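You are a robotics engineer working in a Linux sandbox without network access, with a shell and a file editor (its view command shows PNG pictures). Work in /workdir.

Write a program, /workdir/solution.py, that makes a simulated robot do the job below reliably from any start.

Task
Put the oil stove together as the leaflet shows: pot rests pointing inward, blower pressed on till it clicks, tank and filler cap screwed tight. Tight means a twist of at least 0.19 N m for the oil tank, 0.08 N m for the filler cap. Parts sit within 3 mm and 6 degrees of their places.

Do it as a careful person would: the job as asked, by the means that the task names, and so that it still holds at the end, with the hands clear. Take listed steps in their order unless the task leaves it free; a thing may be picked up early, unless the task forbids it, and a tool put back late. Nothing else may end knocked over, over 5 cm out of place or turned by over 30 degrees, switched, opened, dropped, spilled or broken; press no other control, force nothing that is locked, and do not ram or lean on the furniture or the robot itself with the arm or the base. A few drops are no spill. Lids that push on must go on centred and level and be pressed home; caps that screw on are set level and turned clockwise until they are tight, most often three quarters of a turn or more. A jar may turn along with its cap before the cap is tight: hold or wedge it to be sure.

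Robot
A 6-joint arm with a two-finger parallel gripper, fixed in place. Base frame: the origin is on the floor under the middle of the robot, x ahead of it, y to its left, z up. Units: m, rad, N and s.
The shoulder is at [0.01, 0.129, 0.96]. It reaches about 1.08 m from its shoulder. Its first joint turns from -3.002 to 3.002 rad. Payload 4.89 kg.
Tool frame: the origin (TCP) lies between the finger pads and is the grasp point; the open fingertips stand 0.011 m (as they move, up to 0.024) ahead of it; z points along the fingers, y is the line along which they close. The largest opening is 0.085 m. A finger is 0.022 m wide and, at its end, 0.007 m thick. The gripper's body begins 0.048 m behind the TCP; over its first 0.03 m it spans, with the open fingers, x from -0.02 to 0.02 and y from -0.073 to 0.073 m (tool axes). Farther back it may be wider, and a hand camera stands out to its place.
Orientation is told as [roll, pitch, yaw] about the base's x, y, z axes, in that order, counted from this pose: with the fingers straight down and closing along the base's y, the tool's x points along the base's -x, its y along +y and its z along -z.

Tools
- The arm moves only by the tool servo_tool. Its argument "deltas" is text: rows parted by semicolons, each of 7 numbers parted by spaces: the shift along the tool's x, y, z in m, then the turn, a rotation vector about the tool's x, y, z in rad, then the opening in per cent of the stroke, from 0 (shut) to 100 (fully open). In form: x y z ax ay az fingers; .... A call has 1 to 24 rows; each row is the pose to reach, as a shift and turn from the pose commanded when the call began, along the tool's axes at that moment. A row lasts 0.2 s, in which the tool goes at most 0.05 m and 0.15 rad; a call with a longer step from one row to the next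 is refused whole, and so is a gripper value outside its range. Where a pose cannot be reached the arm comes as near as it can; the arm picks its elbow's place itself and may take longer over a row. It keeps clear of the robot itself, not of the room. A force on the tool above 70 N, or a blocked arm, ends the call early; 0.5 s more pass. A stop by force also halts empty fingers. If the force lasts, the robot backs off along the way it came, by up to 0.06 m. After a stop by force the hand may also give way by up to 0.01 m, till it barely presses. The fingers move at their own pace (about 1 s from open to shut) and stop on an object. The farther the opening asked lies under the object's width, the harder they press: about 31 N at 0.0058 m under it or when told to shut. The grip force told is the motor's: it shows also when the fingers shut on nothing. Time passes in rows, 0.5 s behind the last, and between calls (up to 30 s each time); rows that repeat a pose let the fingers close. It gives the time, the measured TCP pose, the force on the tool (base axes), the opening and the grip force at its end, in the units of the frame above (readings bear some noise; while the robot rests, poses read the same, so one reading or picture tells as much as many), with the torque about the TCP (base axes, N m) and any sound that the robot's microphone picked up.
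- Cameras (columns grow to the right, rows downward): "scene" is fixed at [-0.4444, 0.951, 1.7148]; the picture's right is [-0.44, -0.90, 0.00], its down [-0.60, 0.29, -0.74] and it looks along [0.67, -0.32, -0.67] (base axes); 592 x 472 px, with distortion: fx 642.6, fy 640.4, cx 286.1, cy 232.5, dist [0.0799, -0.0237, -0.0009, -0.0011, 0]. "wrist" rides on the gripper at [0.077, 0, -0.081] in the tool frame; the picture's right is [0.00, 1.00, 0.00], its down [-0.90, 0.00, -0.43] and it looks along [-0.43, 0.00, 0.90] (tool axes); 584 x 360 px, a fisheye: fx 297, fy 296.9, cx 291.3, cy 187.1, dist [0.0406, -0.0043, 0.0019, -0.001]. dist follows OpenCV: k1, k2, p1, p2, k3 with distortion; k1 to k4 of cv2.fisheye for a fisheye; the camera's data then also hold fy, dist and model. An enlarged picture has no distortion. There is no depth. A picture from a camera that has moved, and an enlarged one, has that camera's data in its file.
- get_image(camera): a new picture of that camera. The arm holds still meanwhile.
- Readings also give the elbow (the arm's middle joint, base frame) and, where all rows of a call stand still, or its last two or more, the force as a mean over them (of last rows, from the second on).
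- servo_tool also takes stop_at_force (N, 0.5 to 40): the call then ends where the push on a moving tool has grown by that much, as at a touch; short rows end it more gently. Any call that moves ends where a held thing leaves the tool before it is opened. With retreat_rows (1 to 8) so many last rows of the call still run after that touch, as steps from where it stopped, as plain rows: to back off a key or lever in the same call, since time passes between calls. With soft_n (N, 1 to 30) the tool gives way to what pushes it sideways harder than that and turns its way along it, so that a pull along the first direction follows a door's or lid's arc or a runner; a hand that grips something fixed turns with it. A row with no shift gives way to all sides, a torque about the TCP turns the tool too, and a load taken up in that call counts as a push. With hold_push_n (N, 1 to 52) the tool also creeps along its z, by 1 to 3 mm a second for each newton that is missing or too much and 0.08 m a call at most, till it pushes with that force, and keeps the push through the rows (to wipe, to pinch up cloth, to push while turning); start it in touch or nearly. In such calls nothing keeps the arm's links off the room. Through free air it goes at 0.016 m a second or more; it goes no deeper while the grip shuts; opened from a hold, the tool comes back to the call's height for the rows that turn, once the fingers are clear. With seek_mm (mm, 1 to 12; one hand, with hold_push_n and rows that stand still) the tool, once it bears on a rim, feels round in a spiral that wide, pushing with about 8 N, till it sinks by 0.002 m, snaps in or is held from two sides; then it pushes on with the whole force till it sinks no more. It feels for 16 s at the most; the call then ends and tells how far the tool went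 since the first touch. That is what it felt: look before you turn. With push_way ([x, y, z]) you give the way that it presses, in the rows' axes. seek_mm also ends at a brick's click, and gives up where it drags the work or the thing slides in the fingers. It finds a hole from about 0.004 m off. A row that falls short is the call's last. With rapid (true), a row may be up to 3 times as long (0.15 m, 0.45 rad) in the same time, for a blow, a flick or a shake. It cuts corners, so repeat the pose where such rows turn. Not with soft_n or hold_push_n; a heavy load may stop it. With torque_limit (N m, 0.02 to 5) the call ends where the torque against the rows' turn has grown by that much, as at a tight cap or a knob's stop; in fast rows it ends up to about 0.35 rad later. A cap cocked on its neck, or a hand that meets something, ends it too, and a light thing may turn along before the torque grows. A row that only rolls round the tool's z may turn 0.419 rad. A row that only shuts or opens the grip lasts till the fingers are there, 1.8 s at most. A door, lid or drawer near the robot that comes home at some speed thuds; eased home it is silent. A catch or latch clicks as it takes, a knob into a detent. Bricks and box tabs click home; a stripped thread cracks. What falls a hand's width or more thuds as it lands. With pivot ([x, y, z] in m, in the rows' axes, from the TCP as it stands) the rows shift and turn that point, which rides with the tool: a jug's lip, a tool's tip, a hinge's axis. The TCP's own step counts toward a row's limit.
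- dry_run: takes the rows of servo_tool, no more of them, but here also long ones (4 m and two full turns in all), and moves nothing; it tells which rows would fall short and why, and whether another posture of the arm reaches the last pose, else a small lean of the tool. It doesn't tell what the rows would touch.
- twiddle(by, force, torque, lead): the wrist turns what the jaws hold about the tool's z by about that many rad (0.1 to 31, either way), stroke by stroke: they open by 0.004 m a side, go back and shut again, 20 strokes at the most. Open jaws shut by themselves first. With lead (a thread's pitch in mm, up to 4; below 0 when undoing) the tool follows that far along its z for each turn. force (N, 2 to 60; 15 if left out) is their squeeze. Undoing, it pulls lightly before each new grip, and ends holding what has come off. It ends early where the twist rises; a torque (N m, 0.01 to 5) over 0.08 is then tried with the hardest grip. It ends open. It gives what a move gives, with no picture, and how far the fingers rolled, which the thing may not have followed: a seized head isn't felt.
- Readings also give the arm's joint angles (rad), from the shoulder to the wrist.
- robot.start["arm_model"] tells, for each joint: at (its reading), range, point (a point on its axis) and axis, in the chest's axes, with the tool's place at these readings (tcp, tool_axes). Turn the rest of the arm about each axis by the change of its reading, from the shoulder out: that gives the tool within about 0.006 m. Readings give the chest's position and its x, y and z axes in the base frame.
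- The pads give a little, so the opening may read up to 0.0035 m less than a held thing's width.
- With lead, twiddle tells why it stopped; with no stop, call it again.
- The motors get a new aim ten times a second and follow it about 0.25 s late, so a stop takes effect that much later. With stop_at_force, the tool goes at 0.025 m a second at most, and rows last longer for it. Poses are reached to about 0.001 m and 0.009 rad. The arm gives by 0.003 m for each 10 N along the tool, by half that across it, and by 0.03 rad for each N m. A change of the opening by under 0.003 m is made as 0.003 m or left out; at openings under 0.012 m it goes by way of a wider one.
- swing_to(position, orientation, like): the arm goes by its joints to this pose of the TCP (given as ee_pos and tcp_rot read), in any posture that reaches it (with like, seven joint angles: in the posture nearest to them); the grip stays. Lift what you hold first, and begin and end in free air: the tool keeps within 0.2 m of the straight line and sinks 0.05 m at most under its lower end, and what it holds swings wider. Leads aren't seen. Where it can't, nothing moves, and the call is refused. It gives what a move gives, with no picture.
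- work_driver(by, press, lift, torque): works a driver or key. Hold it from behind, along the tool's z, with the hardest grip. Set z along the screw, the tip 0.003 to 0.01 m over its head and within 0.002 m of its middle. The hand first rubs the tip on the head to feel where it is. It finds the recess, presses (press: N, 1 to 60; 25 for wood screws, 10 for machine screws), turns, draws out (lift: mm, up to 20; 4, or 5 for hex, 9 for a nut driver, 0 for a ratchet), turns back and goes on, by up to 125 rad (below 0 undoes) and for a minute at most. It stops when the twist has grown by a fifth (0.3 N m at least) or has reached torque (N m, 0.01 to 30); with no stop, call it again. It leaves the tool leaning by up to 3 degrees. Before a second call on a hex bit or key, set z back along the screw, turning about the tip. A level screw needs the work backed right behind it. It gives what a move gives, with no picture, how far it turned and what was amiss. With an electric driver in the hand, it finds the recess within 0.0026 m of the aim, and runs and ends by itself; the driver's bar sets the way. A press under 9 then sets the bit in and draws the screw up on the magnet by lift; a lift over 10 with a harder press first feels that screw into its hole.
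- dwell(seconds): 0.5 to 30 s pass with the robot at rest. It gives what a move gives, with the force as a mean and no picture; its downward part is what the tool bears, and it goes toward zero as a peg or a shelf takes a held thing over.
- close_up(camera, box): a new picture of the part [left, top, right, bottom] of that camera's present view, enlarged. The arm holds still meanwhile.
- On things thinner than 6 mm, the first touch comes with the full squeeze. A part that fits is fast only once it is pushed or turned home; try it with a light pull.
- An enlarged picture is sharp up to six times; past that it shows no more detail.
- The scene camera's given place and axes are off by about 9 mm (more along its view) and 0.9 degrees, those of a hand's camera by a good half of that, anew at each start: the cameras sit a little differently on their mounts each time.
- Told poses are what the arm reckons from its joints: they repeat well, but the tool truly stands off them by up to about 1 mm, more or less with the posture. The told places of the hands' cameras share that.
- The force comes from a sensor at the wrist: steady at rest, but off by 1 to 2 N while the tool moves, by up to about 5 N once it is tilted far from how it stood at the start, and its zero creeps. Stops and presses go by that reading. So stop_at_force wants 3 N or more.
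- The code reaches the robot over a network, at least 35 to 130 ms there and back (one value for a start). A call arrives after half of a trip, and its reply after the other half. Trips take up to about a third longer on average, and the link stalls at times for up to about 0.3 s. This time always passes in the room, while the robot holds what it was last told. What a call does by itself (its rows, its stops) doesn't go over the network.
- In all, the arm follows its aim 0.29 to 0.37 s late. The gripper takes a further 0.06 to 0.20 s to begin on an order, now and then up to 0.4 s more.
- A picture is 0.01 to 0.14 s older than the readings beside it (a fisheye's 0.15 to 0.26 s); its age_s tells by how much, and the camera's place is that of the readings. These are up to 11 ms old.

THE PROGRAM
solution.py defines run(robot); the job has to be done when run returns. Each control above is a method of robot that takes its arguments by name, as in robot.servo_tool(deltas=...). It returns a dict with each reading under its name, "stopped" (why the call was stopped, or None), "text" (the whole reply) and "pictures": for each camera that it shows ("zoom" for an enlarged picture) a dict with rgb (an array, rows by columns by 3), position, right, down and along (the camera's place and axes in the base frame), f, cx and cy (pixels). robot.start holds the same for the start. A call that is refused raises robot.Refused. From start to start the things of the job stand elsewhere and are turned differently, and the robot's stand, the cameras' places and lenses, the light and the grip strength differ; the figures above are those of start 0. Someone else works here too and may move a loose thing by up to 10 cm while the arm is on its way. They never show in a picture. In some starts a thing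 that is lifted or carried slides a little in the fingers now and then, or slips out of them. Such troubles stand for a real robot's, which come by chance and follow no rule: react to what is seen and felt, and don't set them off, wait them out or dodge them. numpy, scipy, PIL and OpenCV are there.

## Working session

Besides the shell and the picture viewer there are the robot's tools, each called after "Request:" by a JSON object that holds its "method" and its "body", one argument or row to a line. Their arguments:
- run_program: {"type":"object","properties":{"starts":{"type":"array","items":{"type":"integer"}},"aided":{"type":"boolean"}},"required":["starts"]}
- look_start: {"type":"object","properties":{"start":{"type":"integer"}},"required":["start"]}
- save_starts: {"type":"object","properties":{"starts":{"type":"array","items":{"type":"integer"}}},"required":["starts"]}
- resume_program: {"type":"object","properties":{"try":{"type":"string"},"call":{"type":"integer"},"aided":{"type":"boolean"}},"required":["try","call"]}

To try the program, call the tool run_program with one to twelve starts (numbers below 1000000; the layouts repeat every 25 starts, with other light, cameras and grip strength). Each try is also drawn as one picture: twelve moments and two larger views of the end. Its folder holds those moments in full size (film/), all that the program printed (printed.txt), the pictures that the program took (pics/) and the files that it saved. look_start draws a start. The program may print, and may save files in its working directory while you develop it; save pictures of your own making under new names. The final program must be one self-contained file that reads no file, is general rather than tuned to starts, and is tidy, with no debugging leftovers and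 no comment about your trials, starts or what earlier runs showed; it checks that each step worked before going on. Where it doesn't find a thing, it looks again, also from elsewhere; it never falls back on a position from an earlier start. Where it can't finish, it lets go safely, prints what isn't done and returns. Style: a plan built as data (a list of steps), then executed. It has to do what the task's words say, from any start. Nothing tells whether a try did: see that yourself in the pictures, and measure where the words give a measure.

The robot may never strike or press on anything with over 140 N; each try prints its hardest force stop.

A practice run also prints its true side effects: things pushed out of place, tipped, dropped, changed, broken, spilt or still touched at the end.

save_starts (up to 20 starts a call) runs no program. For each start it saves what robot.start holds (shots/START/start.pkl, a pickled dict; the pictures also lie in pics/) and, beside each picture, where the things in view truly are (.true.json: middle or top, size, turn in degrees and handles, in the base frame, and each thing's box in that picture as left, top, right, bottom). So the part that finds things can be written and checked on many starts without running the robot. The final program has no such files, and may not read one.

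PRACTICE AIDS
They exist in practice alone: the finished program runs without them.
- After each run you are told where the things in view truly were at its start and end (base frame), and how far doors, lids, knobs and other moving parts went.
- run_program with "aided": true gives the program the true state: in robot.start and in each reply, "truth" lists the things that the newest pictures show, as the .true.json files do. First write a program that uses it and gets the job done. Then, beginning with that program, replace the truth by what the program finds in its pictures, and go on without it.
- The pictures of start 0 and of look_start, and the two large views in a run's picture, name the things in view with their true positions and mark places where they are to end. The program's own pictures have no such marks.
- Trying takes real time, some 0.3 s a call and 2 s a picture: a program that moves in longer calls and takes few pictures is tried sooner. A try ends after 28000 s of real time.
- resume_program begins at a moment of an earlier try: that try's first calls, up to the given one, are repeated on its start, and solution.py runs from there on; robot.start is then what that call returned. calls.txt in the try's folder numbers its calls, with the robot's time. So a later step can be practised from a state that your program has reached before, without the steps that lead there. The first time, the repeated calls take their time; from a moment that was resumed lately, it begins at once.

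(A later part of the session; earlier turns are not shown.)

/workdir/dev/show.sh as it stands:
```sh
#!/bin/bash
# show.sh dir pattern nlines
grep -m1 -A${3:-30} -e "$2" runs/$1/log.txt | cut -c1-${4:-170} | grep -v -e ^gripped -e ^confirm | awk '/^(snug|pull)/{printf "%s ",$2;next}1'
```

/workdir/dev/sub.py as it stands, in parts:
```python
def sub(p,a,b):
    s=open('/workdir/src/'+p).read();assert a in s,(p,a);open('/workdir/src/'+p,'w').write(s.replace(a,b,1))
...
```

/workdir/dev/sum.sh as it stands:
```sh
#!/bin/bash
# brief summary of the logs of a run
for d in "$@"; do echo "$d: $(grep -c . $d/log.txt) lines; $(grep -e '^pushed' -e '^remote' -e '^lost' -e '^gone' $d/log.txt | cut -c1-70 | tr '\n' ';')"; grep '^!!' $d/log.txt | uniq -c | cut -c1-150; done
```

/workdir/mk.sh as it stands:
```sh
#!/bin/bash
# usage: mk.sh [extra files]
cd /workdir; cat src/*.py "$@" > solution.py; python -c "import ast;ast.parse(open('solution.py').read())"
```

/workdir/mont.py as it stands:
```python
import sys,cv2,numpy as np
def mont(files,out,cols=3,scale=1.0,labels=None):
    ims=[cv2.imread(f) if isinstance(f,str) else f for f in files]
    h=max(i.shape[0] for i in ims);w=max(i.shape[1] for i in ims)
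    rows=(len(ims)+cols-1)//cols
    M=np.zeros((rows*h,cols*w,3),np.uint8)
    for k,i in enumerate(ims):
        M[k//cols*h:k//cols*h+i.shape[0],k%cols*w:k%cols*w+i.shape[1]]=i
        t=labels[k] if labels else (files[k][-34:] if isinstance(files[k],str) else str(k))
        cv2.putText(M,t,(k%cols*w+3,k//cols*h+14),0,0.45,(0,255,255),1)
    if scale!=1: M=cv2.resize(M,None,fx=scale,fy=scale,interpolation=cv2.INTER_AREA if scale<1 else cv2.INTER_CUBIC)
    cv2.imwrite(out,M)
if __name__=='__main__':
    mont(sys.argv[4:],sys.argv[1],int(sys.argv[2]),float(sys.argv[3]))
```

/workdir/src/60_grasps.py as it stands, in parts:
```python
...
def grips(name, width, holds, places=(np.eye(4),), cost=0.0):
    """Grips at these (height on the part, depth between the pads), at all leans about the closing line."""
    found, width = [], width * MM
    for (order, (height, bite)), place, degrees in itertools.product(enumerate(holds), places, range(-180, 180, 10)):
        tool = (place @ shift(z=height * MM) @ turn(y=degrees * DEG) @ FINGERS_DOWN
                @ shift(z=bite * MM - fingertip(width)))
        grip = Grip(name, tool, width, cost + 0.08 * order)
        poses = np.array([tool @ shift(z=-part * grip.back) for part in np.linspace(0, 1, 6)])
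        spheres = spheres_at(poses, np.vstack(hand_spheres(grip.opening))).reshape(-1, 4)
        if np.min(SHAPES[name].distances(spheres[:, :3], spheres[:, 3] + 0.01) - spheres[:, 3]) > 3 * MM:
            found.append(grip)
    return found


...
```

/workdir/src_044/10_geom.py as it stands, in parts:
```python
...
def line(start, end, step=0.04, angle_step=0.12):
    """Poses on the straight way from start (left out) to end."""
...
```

Request:
{"method": "run_program", "body": {
  "starts": [142,123,124,125,126,127,128,129]
}}

```text
start 142: the program ran to its end; ended at 873 s after 398 calls; force stops 0; side effects: none; picture: runs/046_start142/film.png
truly, at the start (base frame, m): stove base middle [0.548, -0.341, 0.791], turned -170.0 degrees; air riser middle [0.972, -0.167, 0.775], turned 171.0 degrees; brass burner head middle [0.876, -0.043, 0.753], turned -43.0 degrees; flame sleeve middle [0.863, -0.219, 0.794], turned 75.0 degrees; pot rest middle [0.402, -0.441, 0.774], turned 84.0 degrees; pot rest middle [0.271, -0.653, 0.795], turned 96.0 degrees; pot rest middle [0.452, -0.793, 0.795], turned 125.0 degrees; pot rest middle [0.685, -0.578, 0.795], turned -23.0 degrees; battery blower middle [0.81, 0.049, 0.767], turned -165.0 degrees; oil tank middle [0.733, -0.066, 0.768], turned -71.0 degrees; filler cap middle [0.245, -0.484, 0.747], turned -63.0 degrees
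truly, at the end (base frame, m): stove base middle [0.547, -0.341, 0.791], turned -170.0 degrees; air riser middle [0.548, -0.341, 0.807], turned 149.0 degrees; brass burner head middle [0.548, -0.341, 0.842], turned -83.0 degrees; flame sleeve middle [0.547, -0.34, 0.826], turned 49.0 degrees; pot rest middle [0.608, -0.33, 0.852], turned 10.0 degrees; pot rest middle [0.486, -0.352, 0.852], turned -171.0 degrees; pot rest middle [0.537, -0.279, 0.852], turned 100.0 degrees; pot rest middle [0.558, -0.402, 0.852], turned -80.0 degrees; battery blower middle [0.71, -0.312, 0.813], turned 85.0 degrees; oil tank middle [0.385, -0.37, 0.882], turned -90.0 degrees; filler cap middle [0.385, -0.37, 0.926], turned -71.0 degrees
The stove is put together.

start 123: the program ran to its end; ended at 885 s after 411 calls; force stops 0; side effects: none; picture: runs/046_start123/film.png
truly, at the start (base frame, m): stove base middle [0.612, 0.433, 0.791], turned -39.0 degrees; air riser middle [0.359, 0.77, 0.775], turned 154.0 degrees; brass burner head middle [0.504, 0.72, 0.753], turned -11.0 degrees; flame sleeve middle [0.208, 0.732, 0.794], turned -69.0 degrees; pot rest middle [0.663, 0.121, 0.795], turned -103.0 degrees; pot rest middle [0.565, 0.178, 0.795], turned -28.0 degrees; pot rest middle [0.817, 0.054, 0.795], turned 106.0 degrees; pot rest middle [0.923, 0.353, 0.795], turned 98.0 degrees; battery blower middle [0.414, 0.621, 0.767], turned -152.0 degrees; oil tank middle [0.295, 0.463, 0.768], turned 143.0 degrees; filler cap middle [0.744, 0.027, 0.747], turned -104.0 degrees; pot rest block middle [0.768, 0.209, 0.758], turned 48.0 degrees
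truly, at the end (base frame, m): stove base middle [0.611, 0.432, 0.791], turned -39.0 degrees; air riser middle [0.611, 0.433, 0.807], turned 129.0 degrees; brass burner head middle [0.611, 0.433, 0.842], turned -31.0 degrees; flame sleeve middle [0.612, 0.432, 0.826], turned -108.0 degrees; pot rest middle [0.66, 0.394, 0.852], turned -39.0 degrees; pot rest middle [0.563, 0.471, 0.852], turned 141.0 degrees; pot rest middle [0.572, 0.384, 0.852], turned -128.0 degrees; pot rest middle [0.65, 0.481, 0.852], turned 51.0 degrees; battery blower middle [0.483, 0.536, 0.813], turned -144.0 degrees; oil tank middle [0.74, 0.329, 0.882], turned -11.0 degrees; filler cap middle [0.74, 0.329, 0.926], turned -101.0 degrees
The stove is put together.

start 124: the program ran to its end; ended at 817 s after 405 calls; force stops 0; side effects: none; picture: runs/046_start124/film.png
truly, at the start (base frame, m): stove base middle [0.603, 0.398, 0.791], turned 51.0 degrees; air riser middle [0.587, 0.628, 0.775], turned -51.0 degrees; brass burner head middle [0.389, 0.468, 0.753], turned -98.0 degrees; flame sleeve middle [0.399, 0.812, 0.794], turned -119.0 degrees; pot rest middle [0.634, 0.128, 0.795], turned -58.0 degrees; pot rest middle [0.722, 0.28, 0.795], turned -142.0 degrees; pot rest middle [0.832, 0.049, 0.795], turned 9.0 degrees; pot rest middle [0.69, 0.176, 0.795], turned -146.0 degrees; battery blower middle [0.235, 0.571, 0.767], turned 91.0 degrees; oil tank middle [0.309, 0.638, 0.768], turned 134.0 degrees; filler cap middle [0.819, 0.305, 0.747], turned -143.0 degrees
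truly, at the end (base frame, m): stove base middle [0.603, 0.398, 0.791], turned 51.0 degrees; air riser middle [0.603, 0.398, 0.807], turned -60.0 degrees; brass burner head middle [0.604, 0.397, 0.842], turned -116.0 degrees; flame sleeve middle [0.603, 0.397, 0.826], turned -145.0 degrees; pot rest middle [0.651, 0.358, 0.852], turned -40.0 degrees; pot rest middle [0.564, 0.35, 0.852], turned -129.0 degrees; pot rest middle [0.642, 0.446, 0.852], turned 51.0 degrees; pot rest middle [0.555, 0.437, 0.852], turned 140.0 degrees; battery blower middle [0.498, 0.27, 0.813], turned -148.0 degrees; oil tank middle [0.708, 0.525, 0.882], turned -37.0 degrees; filler cap middle [0.708, 0.525, 0.926], turned -155.0 degrees
The stove is put together.

start 125: the program ran to its end; ended at 1076 s after 529 calls; force stops 0; side effects: none; picture: runs/046_start125/film.png
truly, at the start (base frame, m): stove base middle [0.526, 0.53, 0.791], turned -45.0 degrees; air riser middle [0.301, 0.508, 0.775], turned -93.0 degrees; brass burner head middle [0.297, 0.662, 0.753], turned -58.0 degrees; flame sleeve middle [0.474, 0.929, 0.794], turned -157.0 degrees; pot rest middle [0.781, 0.203, 0.795], turned -69.0 degrees; pot rest middle [0.65, 0.653, 0.795], turned -173.0 degrees; pot rest middle [0.585, 0.249, 0.795], turned -86.0 degrees; pot rest middle [0.742, 0.415, 0.795], turned -113.0 degrees; battery blower middle [0.397, 0.806, 0.767], turned -130.0 degrees; oil tank middle [0.253, 0.882, 0.768], turned 147.0 degrees; filler cap middle [0.503, 0.331, 0.747], turned 176.0 degrees
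truly, at the end (base frame, m): stove base middle [0.526, 0.53, 0.791], turned -45.0 degrees; air riser middle [0.526, 0.53, 0.807], turned -98.0 degrees; brass burner head middle [0.526, 0.531, 0.842], turned 144.0 degrees; flame sleeve middle [0.526, 0.53, 0.826], turned -175.0 degrees; pot rest middle [0.57, 0.486, 0.852], turned -45.0 degrees; pot rest middle [0.482, 0.486, 0.852], turned -135.0 degrees; pot rest middle [0.482, 0.574, 0.852], turned 136.0 degrees; pot rest middle [0.569, 0.574, 0.852], turned 45.0 degrees; battery blower middle [0.408, 0.646, 0.813], turned 118.0 degrees; oil tank middle [0.643, 0.414, 0.882], turned 11.0 degrees; filler cap middle [0.643, 0.414, 0.926], turned 150.0 degrees
burner head into the riser: the head slipped out of the fingers
burner head into the riser: the head slipped out of the fingers
burner head into the riser: the head slipped out of the fingers
The stove is put together.

start 126: the program ran to its end; ended at 933 s after 448 calls; force stops 0; side effects: none; picture: runs/046_start126/film.png
truly, at the start (base frame, m): stove base middle [0.609, 0.552, 0.791], turned -48.0 degrees; air riser middle [0.415, 0.491, 0.775], turned -145.0 degrees; brass burner head middle [0.509, 0.788, 0.753], turned -41.0 degrees; flame sleeve middle [0.43, 0.975, 0.794], turned 11.0 degrees; pot rest middle [0.943, 0.545, 0.795], turned 122.0 degrees; pot rest middle [0.871, 0.435, 0.795], turned 133.0 degrees; pot rest middle [0.864, 0.328, 0.795], turned -29.0 degrees; pot rest middle [0.637, 0.275, 0.795], turned 15.0 degrees; battery blower middle [0.348, 0.779, 0.767], turned 87.0 degrees; oil tank middle [0.254, 0.672, 0.768], turned -97.0 degrees; filler cap middle [0.587, 0.325, 0.747], turned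 113.0 degrees; pot rest block middle [0.773, 0.271, 0.758], turned 49.0 degrees
truly, at the end (base frame, m): stove base middle [0.609, 0.552, 0.791], turned -48.0 degrees; air riser middle [0.609, 0.552, 0.807], turned -137.0 degrees; brass burner head middle [0.609, 0.552, 0.842], turned -49.0 degrees; flame sleeve middle [0.609, 0.551, 0.826], turned -12.0 degrees; pot rest middle [0.566, 0.597, 0.852], turned 132.0 degrees; pot rest middle [0.563, 0.51, 0.852], turned -138.0 degrees; pot rest middle [0.655, 0.594, 0.852], turned 42.0 degrees; pot rest middle [0.65, 0.506, 0.852], turned -48.0 degrees; battery blower middle [0.497, 0.674, 0.813], turned 163.0 degrees; oil tank middle [0.72, 0.43, 0.882], turned 7.0 degrees; filler cap middle [0.72, 0.43, 0.926], turned 99.0 degrees
The stove is put together.

start 127: the program ran to its end; ended at 890 s after 441 calls; force stops 0; side effects: none; picture: runs/046_start127/film.png
truly, at the start (base frame, m): stove base middle [0.513, 0.554, 0.791], turned 53.0 degrees; air riser middle [0.177, 0.609, 0.775], turned -15.0 degrees; brass burner head middle [0.385, 0.688, 0.753], turned 32.0 degrees; flame sleeve middle [0.433, 0.807, 0.794], turned 171.0 degrees; pot rest middle [0.77, 0.527, 0.795], turned -74.0 degrees; pot rest middle [0.547, 0.258, 0.795], turned -82.0 degrees; pot rest middle [0.634, 0.378, 0.795], turned 39.0 degrees; pot rest middle [0.883, 0.43, 0.795], turned -49.0 degrees; battery blower middle [0.255, 0.692, 0.767], turned -62.0 degrees; oil tank middle [0.27, 0.916, 0.768], turned 74.0 degrees; filler cap middle [0.56, 0.343, 0.747], turned -20.0 degrees; pot rest block middle [0.747, 0.309, 0.758], turned 45.0 degrees
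truly, at the end (base frame, m): stove base middle [0.513, 0.554, 0.791], turned 52.0 degrees; air riser middle [0.513, 0.554, 0.807], turned -49.0 degrees; brass burner head middle [0.514, 0.554, 0.842], turned 12.0 degrees; flame sleeve middle [0.514, 0.555, 0.826], turned 154.0 degrees; pot rest middle [0.475, 0.505, 0.852], turned -128.0 degrees; pot rest middle [0.464, 0.592, 0.852], turned 142.0 degrees; pot rest middle [0.563, 0.516, 0.852], turned -38.0 degrees; pot rest middle [0.552, 0.604, 0.852], turned 53.0 degrees; battery blower middle [0.413, 0.423, 0.813], turned -143.0 degrees; oil tank middle [0.614, 0.685, 0.882], turned 145.0 degrees; filler cap middle [0.614, 0.685, 0.926], turned -96.0 degrees
The stove is put together.

start 128: the program ran to its end; ended at 795 s after 384 calls; force stops 0; side effects: none; picture: runs/046_start128/film.png
truly, at the start (base frame, m): stove base middle [0.599, 0.469, 0.791], turned -44.0 degrees; air riser middle [0.398, 0.591, 0.775], turned 0.0 degrees; brass burner head middle [0.324, 0.717, 0.753], turned 23.0 degrees; flame sleeve middle [0.42, 0.855, 0.794], turned 147.0 degrees; pot rest middle [0.738, 0.256, 0.795], turned 133.0 degrees; pot rest middle [0.852, 0.134, 0.795], turned 158.0 degrees; pot rest middle [0.637, 0.206, 0.795], turned -52.0 degrees; pot rest middle [0.956, 0.276, 0.795], turned -138.0 degrees; battery blower middle [0.332, 0.499, 0.767], turned 124.0 degrees; oil tank middle [0.225, 0.677, 0.768], turned -141.0 degrees; filler cap middle [0.864, 0.4, 0.747], turned -146.0 degrees; pot rest block middle [0.808, 0.234, 0.758], turned 45.0 degrees
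truly, at the end (base frame, m): stove base middle [0.598, 0.469, 0.791], turned -44.0 degrees; air riser middle [0.598, 0.469, 0.807], turned -19.0 degrees; brass burner head middle [0.598, 0.469, 0.842], turned 1.0 degrees; flame sleeve middle [0.598, 0.469, 0.826], turned 69.0 degrees; pot rest middle [0.554, 0.512, 0.852], turned 136.0 degrees; pot rest middle [0.642, 0.514, 0.852], turned 46.0 degrees; pot rest middle [0.643, 0.426, 0.852], turned -44.0 degrees; pot rest middle [0.555, 0.425, 0.852], turned -135.0 degrees; battery blower middle [0.481, 0.585, 0.813], turned -150.0 degrees; oil tank middle [0.716, 0.354, 0.882], turned -13.0 degrees; filler cap middle [0.716, 0.354, 0.926], turned 176.0 degrees
The stove is put together.

start 129: the program ran to its end; ended at 818 s after 400 calls; force stops 0; side effects: none; picture: runs/046_start129/film.png
truly, at the start (base frame, m): stove base middle [0.581, 0.467, 0.791], turned -44.0 degrees; air riser middle [0.378, 0.891, 0.775], turned -38.0 degrees; brass burner head middle [0.34, 0.652, 0.753], turned -131.0 degrees; flame sleeve middle [0.169, 0.707, 0.794], turned 67.0 degrees; pot rest middle [0.771, 0.339, 0.795], turned 53.0 degrees; pot rest middle [0.712, 0.61, 0.795], turned -53.0 degrees; pot rest middle [0.935, 0.39, 0.795], turned -112.0 degrees; pot rest middle [0.555, 0.248, 0.795], turned 56.0 degrees; battery blower middle [0.408, 0.758, 0.767], turned 128.0 degrees; oil tank middle [0.297, 0.508, 0.768], turned -58.0 degrees; filler cap middle [0.854, 0.191, 0.747], turned 35.0 degrees
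truly, at the end (base frame, m): stove base middle [0.581, 0.467, 0.791], turned -44.0 degrees; air riser middle [0.581, 0.467, 0.807], turned -73.0 degrees; brass burner head middle [0.581, 0.468, 0.842], turned -158.0 degrees; flame sleeve middle [0.581, 0.468, 0.826], turned 22.0 degrees; pot rest middle [0.625, 0.424, 0.852], turned -44.0 degrees; pot rest middle [0.624, 0.513, 0.852], turned 46.0 degrees; pot rest middle [0.537, 0.423, 0.852], turned -134.0 degrees; pot rest middle [0.536, 0.51, 0.852], turned 136.0 degrees; battery blower middle [0.462, 0.582, 0.813], turned 31.0 degrees; oil tank middle [0.699, 0.353, 0.882], turned -13.0 degrees; filler cap middle [0.699, 0.353, 0.926], turned 13.0 degrees
blower pressed onto the spigot: the blower is not as it was
The stove is put together.
```

```bash
cd /workdir; dev/sum.sh runs/046*; dev/show.sh 046_start125 '^== burner' 60 200; grep -A8 "== pot rest 4" runs/046_start142/log.txt | cut -c1-160
```

```text
runs/046_start123: 227 lines; 
      1 !! The stove is put together.
runs/046_start124: 228 lines; 
      1 !! The stove is put together.
runs/046_start125: 280 lines; lost <326.6 653.0 798.0 mm 0.1 0.0 58.8 deg> stopped in row 5: the hel;lost <251.5 660.5 784.9 mm 85.5 48.5 -69.4 deg> stopped in row 6: the ;lost <257.2 657.9 783.3 mm 76.4 44.2 -72.9 deg> stopped in row 5: the ;
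      3 !! burner head into the riser: the head slipped out of the fingers
      1 !! The stove is put together.
runs/046_start126: 253 lines; 
      1 !! The stove is put together.
runs/046_start127: 247 lines; 
      1 !! The stove is put together.
runs/046_start128: 215 lines; pushed <-0.6 0.5 3.2 mm 0.1 0.2 0.2 deg> [0.07 -0.73 -1.23] ;
      1 !! The stove is put together.
runs/046_start129: 217 lines; 
      1 !! blower pressed onto the spigot: the blower is not as it was
      1 !! The stove is put together.
runs/046_start142: 224 lines; pushed <-1.3 0.7 2.1 mm 0.4 1.1 -0.4 deg> [-0.25 1.66 -2.66] ;
      1 !! The stove is put together.
== burner head into the riser : 152.2
move True <298.1 663.0 739.5 mm -0.0 0.0 60.3 deg> <0.0 0.0 36.5 mm 0.0 180.0 0.0 deg> <526.1 530.5 828.4 mm 0.1 -0.1 45.4 deg>
loose 0.9792 1 <0.0 0.1 0.0 mm -0.0 -0.0 0.0 deg> #10
way up [0 0 3]
held [0.949 0.949 0.947 0.944 0.949] <-0.6 -0.2 0.1 mm 0.0 -0.0 -0.0 deg> #11
lost <326.6 653.0 798.0 mm 0.1 0.0 58.8 deg> stopped in row 5: the held thing left the tool; the commanded pose is now the measured one 0.0301 
!! burner head into the riser: the head slipped out of the fingers
found head False <364.5 637.0 766.6 mm 14.7 179.4 -0.0 deg>
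missing [] #12
move False <364.5 637.0 766.6 mm -55.0 171.4 -0.0 deg> <15.2 0.0 -12.7 mm 0.0 -50.0 0.0 deg> <246.8 662.0 759.9 mm 57.5 -76.0 57.5 deg>
loose 0.8324 1 <0.8 -0.0 -0.4 mm 0.0 -0.0 -3.4 deg> #13
way up [0 0 3]
held [0.831 0.831 0.795 0.798 0.2] <-0.1 -0.2 -0.3 mm -0.1 -0.1 0.1 deg> #14
tipping <234.2 637.0 804.3 mm -60.5 118.4 27.9 deg> 30
held [0.821 0.874 0.872 0.871 0.872] <-0.5 -0.3 -0.2 mm -0.1 0.0 0.1 deg> #15
put down 0.001291 [-1.3 0.4 0.3]
loose 0.6635 1 <-0.1 -4.7 1.1 mm -0.5 -0.0 -0.0 deg> #16
move True <251.0 659.6 759.8 mm 85.6 48.2 -70.2 deg> <-11.7 0.0 32.2 mm 0.0 140.0 0.0 deg> <526.1 530.5 828.4 mm 0.1 -0.1 45.4 deg>
loose 0.6913 1 <0.2 0.2 -1.3 mm -0.7 0.2 0.0 deg> #17
way up [0 0 3]
lost <251.5 660.5 784.9 mm 85.5 48.5 -69.4 deg> stopped in row 6: the held thing left the tool; the commanded pose is now the measured one 0.0304 
!! burner head into the riser: the head slipped out of the fingers
found head False <257.7 658.0 759.1 mm 80.8 61.1 -80.7 deg>
missing [] #18
move True <257.7 658.0 759.1 mm 85.3 48.5 -69.8 deg> <-11.7 0.0 32.2 mm 0.0 140.0 0.0 deg> <526.2 531.3 828.4 mm 0.1 -0.1 45.5 deg>
loose 0.6755 1 <0.1 0.1 -0.3 mm -0.5 0.2 0.0 deg> #19
way up [0 0 3]
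held [0.658 0.782 0.79 0.786 0.763] <-1.0 0.0 0.4 mm -0.2 3.4 0.2 deg> #20
tipping <246.4 628.3 797.5 mm -111.4 -96.6 -66.3 deg> 60
lost <257.2 657.9 783.3 mm 76.4 44.2 -72.9 deg> stopped in row 5: the held thing left the tool; the commanded pose is now the measured one 0.0304 
!! burner head into the riser: the head slipped out of the fingers
found head False <279.4 652.0 759.3 mm 81.8 60.2 -81.8 deg>
missing [] #21
move True <279.4 652.0 759.3 mm 86.2 47.5 -70.9 deg> <-11.7 0.0 32.2 mm 0.0 140.0 0.0 deg> <526.2 531.3 828.4 mm 0.1 -0.1 45.5 deg>
loose 0.6726 1 <0.0 -0.1 -0.3 mm -0.6 0.2 -0.0 deg> #22
way up [0 0 3]
held [0.693 0.75 0.73 0.723 0.711] <-0.3 -0.3 -0.9 mm -0.0 0.3 0.0 deg> #23
tipping <268.3 622.5 795.8 mm -112.7 -95.2 -67.3 deg> 59
held [0.295 0.894 0.895 0.89 0.334] <2.5 0.5 1.5 mm 0.3 2.2 -0.3 deg> #24
carrier [0.889 0.888 0.892] 497 <-0.4 -0.9 -0.0 mm -0.0 0.0 -0.0 deg> #25
held [0.845 0.843 0.854 0.849 0.37] <-0.2 -0.4 -0.1 mm 0.1 0.0 -0.1 deg> #26
carrier [0.91 0.912 0.914] 408 <-0.0 -0.2 -0.0 mm -0.0 0.0 0.0 deg> #27
inserted <-0.5 0.1 0.6 mm 0.3 0.0 -0.3 deg> [-0.3 -0.5 1]
carrier [0.91 0.905 0.924] 151 <-0.1 0.1 0.0 mm -0.0 0.0 0.0 deg> #28
seated head [0.902 0.899] <1.6 0.2 -0.3 mm 0.0 -0.3 -0.0 deg> #29
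== flame sleeve into the bowl : 386.6
move True <474.0 929.7 739.7 mm -0.0 -0.0 -120.9 deg> <5.9 -43.5 104.2 mm -173.9 0.0 46.6 deg> <526.2 531.7 772.0 mm 0.1 -0.0 -134.5 deg>
loose 0.8418 1 <-0.1 0.8 0.6 mm 0.0 0.0 0.5 deg> #30
== pot rest 4 into a socket, fin inward : 393.4
move False <385.5 -493.6 751.5 mm -81.9 -60.1 -82.0 deg> <17.6 -0.0 62.0 mm -127.3 0.0 127.3 deg> <529.8 -504.9 751.8 mm 3.3 -90.0 3.3 deg>
confirm pot rest [0.828 0.321] [205 -59.2]
loose 0.8278 1 <-0.2 0.5 0.6 mm 0.4 -0.0 0.0 deg> #50
gripped 0.0248 0.0248
way up [-20.8 -12 3]
held [0.747 0.869 0.917 0.915 0.735] <-1.2 0.1 1.6 mm 0.2 -0.1 0.5 deg> #51
held [0.79 0.911 0.869 0.911 0.868] <0.6 0.2 -1.6 mm 0.2 1.9 -0.4 deg> #52
put down 0.001577 [-0.5 0.2 -2.2]
```

```bash
cd /workdir && d=runs/046_start125; python mont.py /tmp/m.png 3 0.7 $d/o011.jpg $d/o017.jpg $d/o020.jpg $d/o023.jpg $d/o024.jpg $d/o014.jpg; grep -h "^move.*mm" runs/04[1346]*/log.txt | grep -E "82[78]\.[0-9] mm [-0-9. ]*deg>$" | awk '{print $11,$12,$13}' | sed 's/-0.0/0.0/g' | sort | uniq -c
```

```text
      1 <-1.8 0.0 28.3
      3 <-11.7 0.0 32.2
      1 <-4.9 0.0 31.6
     25 <0.0 0.0 28.5
      2 <0.0 0.0 36.5
```

View /tmp/m.png

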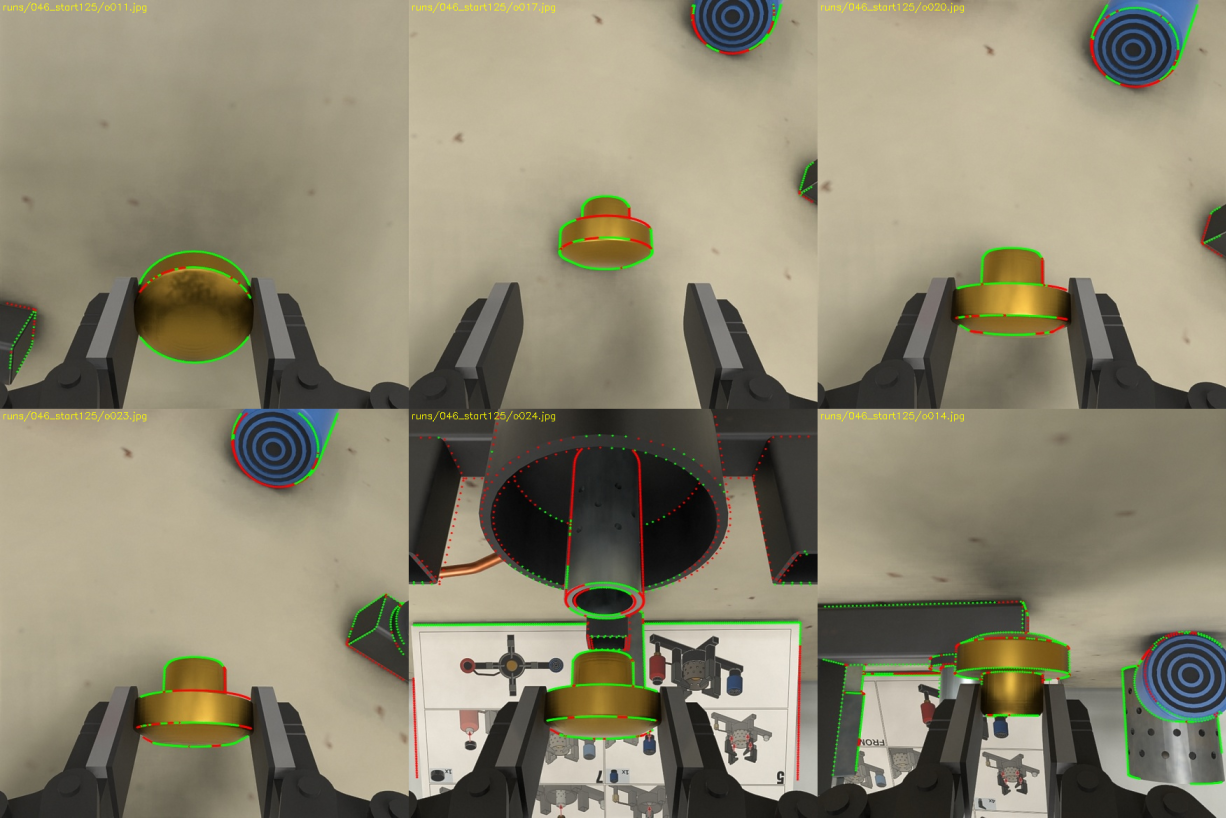

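```bash
cd /workdir && cat > /tmp/p.py <<'E'
from sub import *
sub('60_grasps.py','cost + 0.08 * order)','cost + 0.08 * order + 0.05 * max(12 - bite, 0))')
sub('60_grasps.py','''    """Grips at these (height on the part, depth between the pads), at all leans about the closing line."""''','''    """Grips at these (height on the part, depth between the pads), at all leans; early and deep ones cost least."""''')
E
PYTHONPATH=dev python /tmp/p.py; (python tp.py $(seq 0 12) > /tmp/tp_a.txt 2>&1 &); python tp.py $(seq 13 24) > /tmp/tp_b.txt 2>&1; sleep 20; cat /tmp/tp_a.txt /tmp/tp_b.txt | cut -c1-200
```

```text
0 True ri0>0| he0>0| sl30>30| po0>0| po0>0| po0>0| po0>0| bl40>50, T36 bl0>0| ta33>60, T41 ta0>0(315)| ca0>0(315)| 1563 405 0 41s
1 True po40>40, ri0>0| he0>0| sl30>30| po10>10| po0>0| po0>0| po0>0| bl0>0, bl52>40| T59 ta50>40, T64 ta0>0(315)| ca0>0(315)| 1797 540 0 40s
2 True ri0>0| he0>0| sl0>0| po30>30| po0>0| po0>0| po0>0| bl60>30| T51 ta10>31, T70 ta40>50, T42 ta0>0(315)| ca10>10(165)| 1609 476 0 34s
3 True ri0>0| he0>0| sl0>0| po10>10| po0>0| po0>0| po0>0| bl50>40| T55 ta60>30(270)| T55 ca0>0(300)| 1391 372 0 26s
4 True ri10>10| he0>0| sl0>0| po10>10| po0>0| po0>0| po0>0| bl42>50| T47 ta60>30(285)| T87 ca0>0(300)| 1417 423 0 24s
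5 True ri0>0| he0>0| sl0>0| po20>20| po0>0| po0>0| po0>0| bl33>60| T49 ta61>30(285)| T79 ca0>0(315)| 1395 391 0 25s
6 True ri0>0| he10>10| sl0>0| po10>10| po0>0| po0>0| po0>0| bl33>60| T59 ta61>30(119)| T54 ca0>0(315)| 1397 421 0 36s
7 True ri10>10| he0>0| sl10>10| po0>0| po0>0| po0>0| po0>0| bl33>60| T42 ta41>60, T31 ta0>0(315)| ca0>0(315)| 1551 430 0 31s
8 True ri0>0| he0>0| sl0>0| po0>0| po0>0| po0>0| po0>0| bl30>60, T42 bl10>10| ta61>30(285)| T62 ca10>10(315)| 1483 406 0 25s
9 True ri0>0| he0>0| sl0>0| po0>0| po0>0| po0>0| po0>0| bl50>40| T59 ta60>30(300)| T90 ca10>10(315)| 1418 393 0 30s
10 True ri0>0| he0>0| sl0>0| po0>0| po0>0| po0>0| po0>0| bl33>60| T57 ta60>30(300)| T99 ca0>0(300)| 1506 483 0 32s
13 True ri0>0| he0>0| sl30>30| po0>0| po0>0| po0>0| po0>0| bl15>0, bl52>40| T59 ta40>50, T47 ta0>0(315)| ca0>0(315)| 1566 423 0 38s
14 True ri10>10| he0>0| sl0>0| po0>0| po0>0| po0>0| po0>0| bl60>30| T49 ta50>40, T57 ta0>0(300)| ca0>0(300)| 1505 421 0 32s
15 True ri20>20| he0>0| sl10>10| po0>0| po0>0| po0>0| po40>40, po0>0| bl50>40| T58 ta40>50, T46 ta0>0(300)| ca0>0(300)| 1578 420 0 26s
16 True ri0>0| he0>0| sl0>0| po0>0| po0>0| po0>0| po40>40, po0>0| bl60>30| T38 ta61>30(119)| T79 ca0>0(315)| 1456 428 0 27s
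17 True ri10>10| he0>0| sl0>0| po0>0| po0>0| po0>0| po60>30| T60 bl50>40| T70 ta60>30(150)| T52 ca0>0(300)| 1401 444 0 22s
18 True ri0>0| he0>0| sl0>0| po0>0| po0>0| po0>0| po0>0| bl33>60| T50 ta61>30(135)| T65 ca20>20(105)| 1291 408 0 29s
19 True ri0>0| he0>0| sl0>0| po30>30| po0>0| po0>0| po0>0| bl60>30| T60 ta33>60, T44 ta10>10(165)| ca10>10(135)| 1369 381 0 33s
20 True ri0>0| he0>0| sl0>0| po0>0| po0>0| po0>0| po0>0| bl40>50| T49 ta60>30(239)| T46 ca0>0(315)| 1407 392 0 24s
21 True ri0>0| he20>20| sl0>0| po20>20| po0>0| po0>0| po0>0| bl33>60| T33 ta40>50, T40 ta0>0(315)| ca0>0(315)| 1439 383 0 33s
22 True ri10>10| he0>0| sl30>30| po0>0| po10>10| po0>0| po0>0| bl52>40| T59 ta40>50, T50 ta0>0(315)| ca0>0(315)| 1529 439 0 29s
23 True ri0>0| he0>0| sl0>0| po30>30| po0>0| po0>0| po0>0| bl40>50| T69 ta50>40, T50 ta0>0(315)| ca0>0(315)| 1571 475 0 30s
24 True ri0>0| he0>0| sl0>0| po0>0| po0>0| po0>0| po0>0| bl61>30| T42 ta60>30(195)| T44 ca0>0(315)| 1308 340 0 28s
```

```bash
cd /workdir; tail -3 /tmp/tp_a.txt | cut -c1-200; grep -n "0.05 \* max" src/60_grasps.py; awk 'length>120{print FILENAME": "FNR}' src/*.py; pgrep -af tp.py
```

```text
10 True ri0>0| he0>0| sl0>0| po0>0| po0>0| po0>0| po0>0| bl33>60| T57 ta60>30(300)| T99 ca0>0(300)| 1506 483 0 32s
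11 True ri0>0| he0>0| sl0>0| po50>50| po0>0| po0>0| po0>0| bl50>40| T56 ta40>50, T65 ta0>0(315)| ca0>0(315)| 1533 455 0 32s
12 True ta41>33, ri0>0| he0>0| sl0>0| po0>0| po0>0| po0>0| po0>0| bl41>60| T36 ta61>30(285)| T51 ca0>0(315)| 1485 425 0 40s
32:        grip = Grip(name, tool, width, cost + 0.08 * order + 0.05 * max(12 - bite, 0))
```

```bash
cd /workdir && ./mk.sh dev/log.py && cp -r src src_047
```

```text
(no output)
```

Request:
{"method": "run_program", "body": {
  "starts": [130,131,133,134,137,138,139,140]
}}

```text
start 130: the program ran to its end; ended at 876 s after 438 calls; force stops 0; side effects: none; picture: runs/047_start130/film.png
truly, at the start (base frame, m): stove base middle [0.615, -0.1, 0.791], turned -90.0 degrees; air riser middle [0.646, 0.15, 0.775], turned -110.0 degrees; brass burner head middle [0.854, 0.292, 0.753], turned -76.0 degrees; flame sleeve middle [0.834, 0.097, 0.794], turned 23.0 degrees; pot rest middle [0.841, -0.38, 0.795], turned 143.0 degrees; pot rest middle [0.529, -0.38, 0.795], turned 146.0 degrees; pot rest middle [0.787, -0.184, 0.795], turned 1.0 degrees; pot rest middle [0.801, -0.576, 0.795], turned -55.0 degrees; battery blower middle [0.799, -0.06, 0.767], turned -17.0 degrees; oil tank middle [0.628, 0.271, 0.768], turned -109.0 degrees; filler cap middle [0.68, -0.362, 0.747], turned -10.0 degrees
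truly, at the end (base frame, m): stove base middle [0.615, -0.1, 0.791], turned -90.0 degrees; air riser middle [0.614, -0.1, 0.807], turned -139.0 degrees; brass burner head middle [0.614, -0.1, 0.842], turned -170.0 degrees; flame sleeve middle [0.615, -0.1, 0.826], turned 13.0 degrees; pot rest middle [0.553, -0.1, 0.852], turned -180.0 degrees; pot rest middle [0.614, -0.038, 0.852], turned 90.0 degrees; pot rest middle [0.615, -0.163, 0.852], turned -89.0 degrees; pot rest middle [0.677, -0.1, 0.852], turned 0.0 degrees; battery blower middle [0.614, 0.065, 0.813], turned 152.0 degrees; oil tank middle [0.616, -0.265, 0.882], turned -88.0 degrees; filler cap middle [0.616, -0.265, 0.926], turned -46.0 degrees
burner head into the riser: the head slipped out of the fingers
burner head into the riser: the head slipped out of the fingers
The stove is put together.

start 131: the program ran to its end; ended at 802 s after 389 calls; force stops 0; side effects: none; picture: runs/047_start131/film.png
truly, at the start (base frame, m): stove base middle [0.557, 0.491, 0.791], turned -47.0 degrees; air riser middle [0.507, 0.3, 0.775], turned 130.0 degrees; brass burner head middle [0.337, 0.899, 0.753], turned -123.0 degrees; flame sleeve middle [0.424, 0.801, 0.794], turned 3.0 degrees; pot rest middle [0.67, 0.144, 0.795], turned 16.0 degrees; pot rest middle [0.796, 0.367, 0.795], turned 103.0 degrees; pot rest middle [0.664, 0.628, 0.795], turned -49.0 degrees; pot rest middle [0.924, 0.218, 0.795], turned 7.0 degrees; battery blower middle [0.559, 0.746, 0.767], turned -72.0 degrees; oil tank middle [0.245, 0.671, 0.768], turned 121.0 degrees; filler cap middle [0.333, 0.484, 0.747], turned -152.0 degrees
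truly, at the end (base frame, m): stove base middle [0.556, 0.491, 0.791], turned -47.0 degrees; air riser middle [0.556, 0.492, 0.807], turned 126.0 degrees; brass burner head middle [0.556, 0.491, 0.842], turned -157.0 degrees; flame sleeve middle [0.557, 0.491, 0.826], turned -11.0 degrees; pot rest middle [0.514, 0.537, 0.852], turned 133.0 degrees; pot rest middle [0.599, 0.446, 0.852], turned -47.0 degrees; pot rest middle [0.511, 0.449, 0.852], turned -137.0 degrees; pot rest middle [0.602, 0.534, 0.852], turned 43.0 degrees; battery blower middle [0.444, 0.612, 0.813], turned -139.0 degrees; oil tank middle [0.669, 0.371, 0.882], turned -2.0 degrees; filler cap middle [0.669, 0.371, 0.926], turned 163.0 degrees
The stove is put together.

start 133: the program ran to its end; ended at 1278 s after 606 calls; force stops 0; side effects: none; picture: runs/047_start133/film.png
truly, at the start (base frame, m): stove base middle [0.542, 0.604, 0.791], turned -122.0 degrees; air riser middle [0.17, 0.876, 0.775], turned -62.0 degrees; brass burner head middle [0.238, 0.657, 0.753], turned 123.0 degrees; flame sleeve middle [0.435, 0.818, 0.794], turned -57.0 degrees; pot rest middle [0.655, 0.251, 0.795], turned 14.0 degrees; pot rest middle [0.739, 0.46, 0.795], turned -138.0 degrees; pot rest middle [0.618, 0.374, 0.795], turned -53.0 degrees; pot rest middle [0.866, 0.231, 0.795], turned 11.0 degrees; battery blower middle [0.284, 0.75, 0.767], turned -20.0 degrees; oil tank middle [0.358, 0.958, 0.768], turned -167.0 degrees; filler cap middle [0.853, 0.504, 0.747], turned 61.0 degrees
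truly, at the end (base frame, m): stove base middle [0.542, 0.604, 0.791], turned -122.0 degrees; air riser middle [0.542, 0.604, 0.807], turned -97.0 degrees; brass burner head middle [0.542, 0.604, 0.842], turned 12.0 degrees; flame sleeve middle [0.542, 0.604, 0.826], turned -74.0 degrees; pot rest middle [0.489, 0.636, 0.852], turned 148.0 degrees; pot rest middle [0.509, 0.55, 0.852], turned -122.0 degrees; pot rest middle [0.595, 0.571, 0.852], turned -31.0 degrees; pot rest middle [0.575, 0.657, 0.852], turned 58.0 degrees; battery blower middle [0.628, 0.744, 0.813], turned -152.0 degrees; oil tank middle [0.455, 0.463, 0.882], turned 14.0 degrees; filler cap middle [0.455, 0.463, 0.926], turned -50.0 degrees
burner head into the riser: the head slipped out of the fingers
pot rest 4 into a socket, fin inward: the pot rest slipped out of the fingers
filler cap screwed onto the tank: the cap slipped out of the fingers
filler cap screwed onto the tank: the cap is not as it was
filler cap screwed onto the tank: the cap slipped out of the fingers
filler cap screwed onto the tank: the cap is not as it was
The stove is put together.

start 134: the program ran to its end; ended at 791 s after 383 calls; force stops 0; side effects: none; picture: runs/047_start134/film.png
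truly, at the start (base frame, m): stove base middle [0.595, 0.398, 0.791], turned -45.0 degrees; air riser middle [0.395, 0.61, 0.775], turned -5.0 degrees; brass burner head middle [0.503, 0.253, 0.753], turned 67.0 degrees; flame sleeve middle [0.498, 0.675, 0.794], turned -50.0 degrees; pot rest middle [0.77, -0.014, 0.795], turned 114.0 degrees; pot rest middle [0.895, 0.11, 0.795], turned 126.0 degrees; pot rest middle [0.603, 0.154, 0.795], turned -25.0 degrees; pot rest middle [0.775, 0.455, 0.795], turned -174.0 degrees; battery blower middle [0.338, 0.695, 0.767], turned 137.0 degrees; oil tank middle [0.17, 0.654, 0.768], turned -67.0 degrees; filler cap middle [0.735, 0.207, 0.747], turned 84.0 degrees; pot rest block middle [0.818, 0.168, 0.758], turned 45.0 degrees
truly, at the end (base frame, m): stove base middle [0.595, 0.397, 0.791], turned -45.0 degrees; air riser middle [0.595, 0.397, 0.807], turned -24.0 degrees; brass burner head middle [0.595, 0.397, 0.842], turned 83.0 degrees; flame sleeve middle [0.595, 0.398, 0.826], turned -78.0 degrees; pot rest middle [0.639, 0.441, 0.852], turned 45.0 degrees; pot rest middle [0.551, 0.354, 0.852], turned -135.0 degrees; pot rest middle [0.639, 0.354, 0.852], turned -45.0 degrees; pot rest middle [0.551, 0.441, 0.852], turned 135.0 degrees; battery blower middle [0.479, 0.514, 0.813], turned -150.0 degrees; oil tank middle [0.711, 0.28, 0.882], turned -16.0 degrees; filler cap middle [0.711, 0.28, 0.926], turned 86.0 degrees
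The stove is put together.

start 137: the program ran to its end; ended at 929 s after 445 calls; force stops 0; side effects: none; picture: runs/047_start137/film.png
truly, at the start (base frame, m): stove base middle [0.72, -0.326, 0.791], turned -133.0 degrees; air riser middle [0.826, -0.032, 0.775], turned 147.0 degrees; brass burner head middle [0.674, -0.132, 0.753], turned 175.0 degrees; flame sleeve middle [0.904, -0.109, 0.794], turned -56.0 degrees; pot rest middle [0.52, -0.753, 0.795], turned 100.0 degrees; pot rest middle [0.34, -0.572, 0.795], turned 0.0 degrees; pot rest middle [0.363, -0.396, 0.795], turned -177.0 degrees; pot rest middle [0.587, -0.566, 0.795], turned 140.0 degrees; battery blower middle [0.869, 0.085, 0.767], turned -34.0 degrees; oil tank middle [1.104, -0.246, 0.768], turned 27.0 degrees; filler cap middle [0.489, -0.306, 0.747], turned -132.0 degrees; pot rest block middle [0.451, -0.535, 0.758], turned -45.0 degrees
truly, at the end (base frame, m): stove base middle [0.72, -0.326, 0.791], turned -133.0 degrees; air riser middle [0.72, -0.326, 0.807], turned 111.0 degrees; brass burner head middle [0.72, -0.326, 0.842], turned 163.0 degrees; flame sleeve middle [0.72, -0.326, 0.826], turned -69.0 degrees; pot rest middle [0.674, -0.284, 0.852], turned 137.0 degrees; pot rest middle [0.765, -0.369, 0.852], turned -43.0 degrees; pot rest middle [0.762, -0.281, 0.852], turned 47.0 degrees; pot rest middle [0.677, -0.372, 0.852], turned -133.0 degrees; battery blower middle [0.832, -0.205, 0.813], turned -72.0 degrees; oil tank middle [0.607, -0.447, 0.882], turned -47.0 degrees; filler cap middle [0.607, -0.447, 0.926], turned -167.0 degrees
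The stove is put together.

start 138: the program ran to its end; ended at 861 s after 426 calls; force stops 0; side effects: none; picture: runs/047_start138/film.png
truly, at the start (base frame, m): stove base middle [0.56, 0.574, 0.791], turned -45.0 degrees; air riser middle [0.295, 0.864, 0.775], turned 139.0 degrees; brass burner head middle [0.287, 0.643, 0.753], turned 100.0 degrees; flame sleeve middle [0.482, 0.927, 0.794], turned -25.0 degrees; pot rest middle [0.814, 0.5, 0.795], turned -152.0 degrees; pot rest middle [0.519, 0.379, 0.795], turned 177.0 degrees; pot rest middle [0.887, 0.3, 0.795], turned 44.0 degrees; pot rest middle [0.701, 0.382, 0.795], turned 18.0 degrees; battery blower middle [0.638, 0.754, 0.767], turned 167.0 degrees; oil tank middle [0.362, 0.746, 0.768], turned -122.0 degrees; filler cap middle [0.431, 0.451, 0.747], turned -44.0 degrees; pot rest block middle [0.763, 0.277, 0.758], turned 28.0 degrees
truly, at the end (base frame, m): stove base middle [0.56, 0.574, 0.791], turned -45.0 degrees; air riser middle [0.56, 0.574, 0.807], turned 118.0 degrees; brass burner head middle [0.561, 0.574, 0.842], turned 75.0 degrees; flame sleeve middle [0.56, 0.574, 0.826], turned -48.0 degrees; pot rest middle [0.516, 0.531, 0.852], turned -135.0 degrees; pot rest middle [0.516, 0.618, 0.852], turned 135.0 degrees; pot rest middle [0.603, 0.619, 0.852], turned 45.0 degrees; pot rest middle [0.604, 0.531, 0.852], turned -45.0 degrees; battery blower middle [0.443, 0.691, 0.813], turned -174.0 degrees; oil tank middle [0.676, 0.458, 0.882], turned -101.0 degrees; filler cap middle [0.676, 0.458, 0.926], turned -86.0 degrees
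The stove is put together.

start 139: the program ran to its end; ended at 828 s after 409 calls; force stops 0; side effects: none; picture: runs/047_start139/film.png
truly, at the start (base frame, m): stove base middle [0.424, 0.581, 0.791], turned 44.0 degrees; air riser middle [0.409, 0.859, 0.775], turned -3.0 degrees; brass burner head middle [0.181, 0.643, 0.753], turned -53.0 degrees; flame sleeve middle [0.185, 0.846, 0.794], turned -126.0 degrees; pot rest middle [0.585, 0.369, 0.795], turned 156.0 degrees; pot rest middle [0.565, 0.269, 0.795], turned 109.0 degrees; pot rest middle [0.544, 0.464, 0.795], turned 77.0 degrees; pot rest middle [0.692, 0.141, 0.795], turned -140.0 degrees; battery blower middle [0.156, 0.568, 0.767], turned -50.0 degrees; oil tank middle [0.301, 0.723, 0.768], turned 147.0 degrees; filler cap middle [0.64, 0.399, 0.747], turned 43.0 degrees
truly, at the end (base frame, m): stove base middle [0.424, 0.581, 0.791], turned 43.0 degrees; air riser middle [0.425, 0.581, 0.807], turned -17.0 degrees; brass burner head middle [0.425, 0.582, 0.842], turned -75.0 degrees; flame sleeve middle [0.425, 0.581, 0.826], turned -163.0 degrees; pot rest middle [0.467, 0.536, 0.852], turned -46.0 degrees; pot rest middle [0.382, 0.627, 0.852], turned 134.0 degrees; pot rest middle [0.469, 0.624, 0.852], turned 43.0 degrees; pot rest middle [0.379, 0.539, 0.852], turned -137.0 degrees; battery blower middle [0.305, 0.468, 0.813], turned -135.0 degrees; oil tank middle [0.544, 0.695, 0.882], turned -12.0 degrees; filler cap middle [0.544, 0.695, 0.926], turned 33.0 degrees
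The stove is put together.

start 140: the program ran to its end; ended at 832 s after 404 calls; force stops 0; side effects: none; picture: runs/047_start140/film.png
truly, at the start (base frame, m): stove base middle [0.626, 0.55, 0.791], turned -40.0 degrees; air riser middle [0.552, 0.862, 0.775], turned 55.0 degrees; brass burner head middle [0.241, 0.774, 0.753], turned 14.0 degrees; flame sleeve middle [0.416, 0.891, 0.794], turned -56.0 degrees; pot rest middle [0.726, 0.282, 0.795], turned 76.0 degrees; pot rest middle [0.987, 0.252, 0.795], turned 98.0 degrees; pot rest middle [0.579, 0.321, 0.795], turned 12.0 degrees; pot rest middle [0.847, 0.396, 0.795], turned 157.0 degrees; battery blower middle [0.474, 0.44, 0.767], turned 145.0 degrees; oil tank middle [0.434, 0.742, 0.768], turned -132.0 degrees; filler cap middle [0.781, 0.102, 0.747], turned 115.0 degrees
truly, at the end (base frame, m): stove base middle [0.626, 0.55, 0.791], turned -40.0 degrees; air riser middle [0.626, 0.551, 0.807], turned 46.0 degrees; brass burner head middle [0.625, 0.551, 0.842], turned -22.0 degrees; flame sleeve middle [0.627, 0.551, 0.826], turned -100.0 degrees; pot rest middle [0.667, 0.598, 0.852], turned 50.0 degrees; pot rest middle [0.579, 0.59, 0.852], turned 140.0 degrees; pot rest middle [0.674, 0.51, 0.852], turned -40.0 degrees; pot rest middle [0.586, 0.503, 0.852], turned -130.0 degrees; battery blower middle [0.5, 0.657, 0.813], turned -145.0 degrees; oil tank middle [0.752, 0.444, 0.882], turned -102.0 degrees; filler cap middle [0.752, 0.444, 0.926], turned 125.0 degrees
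The stove is put together.
```

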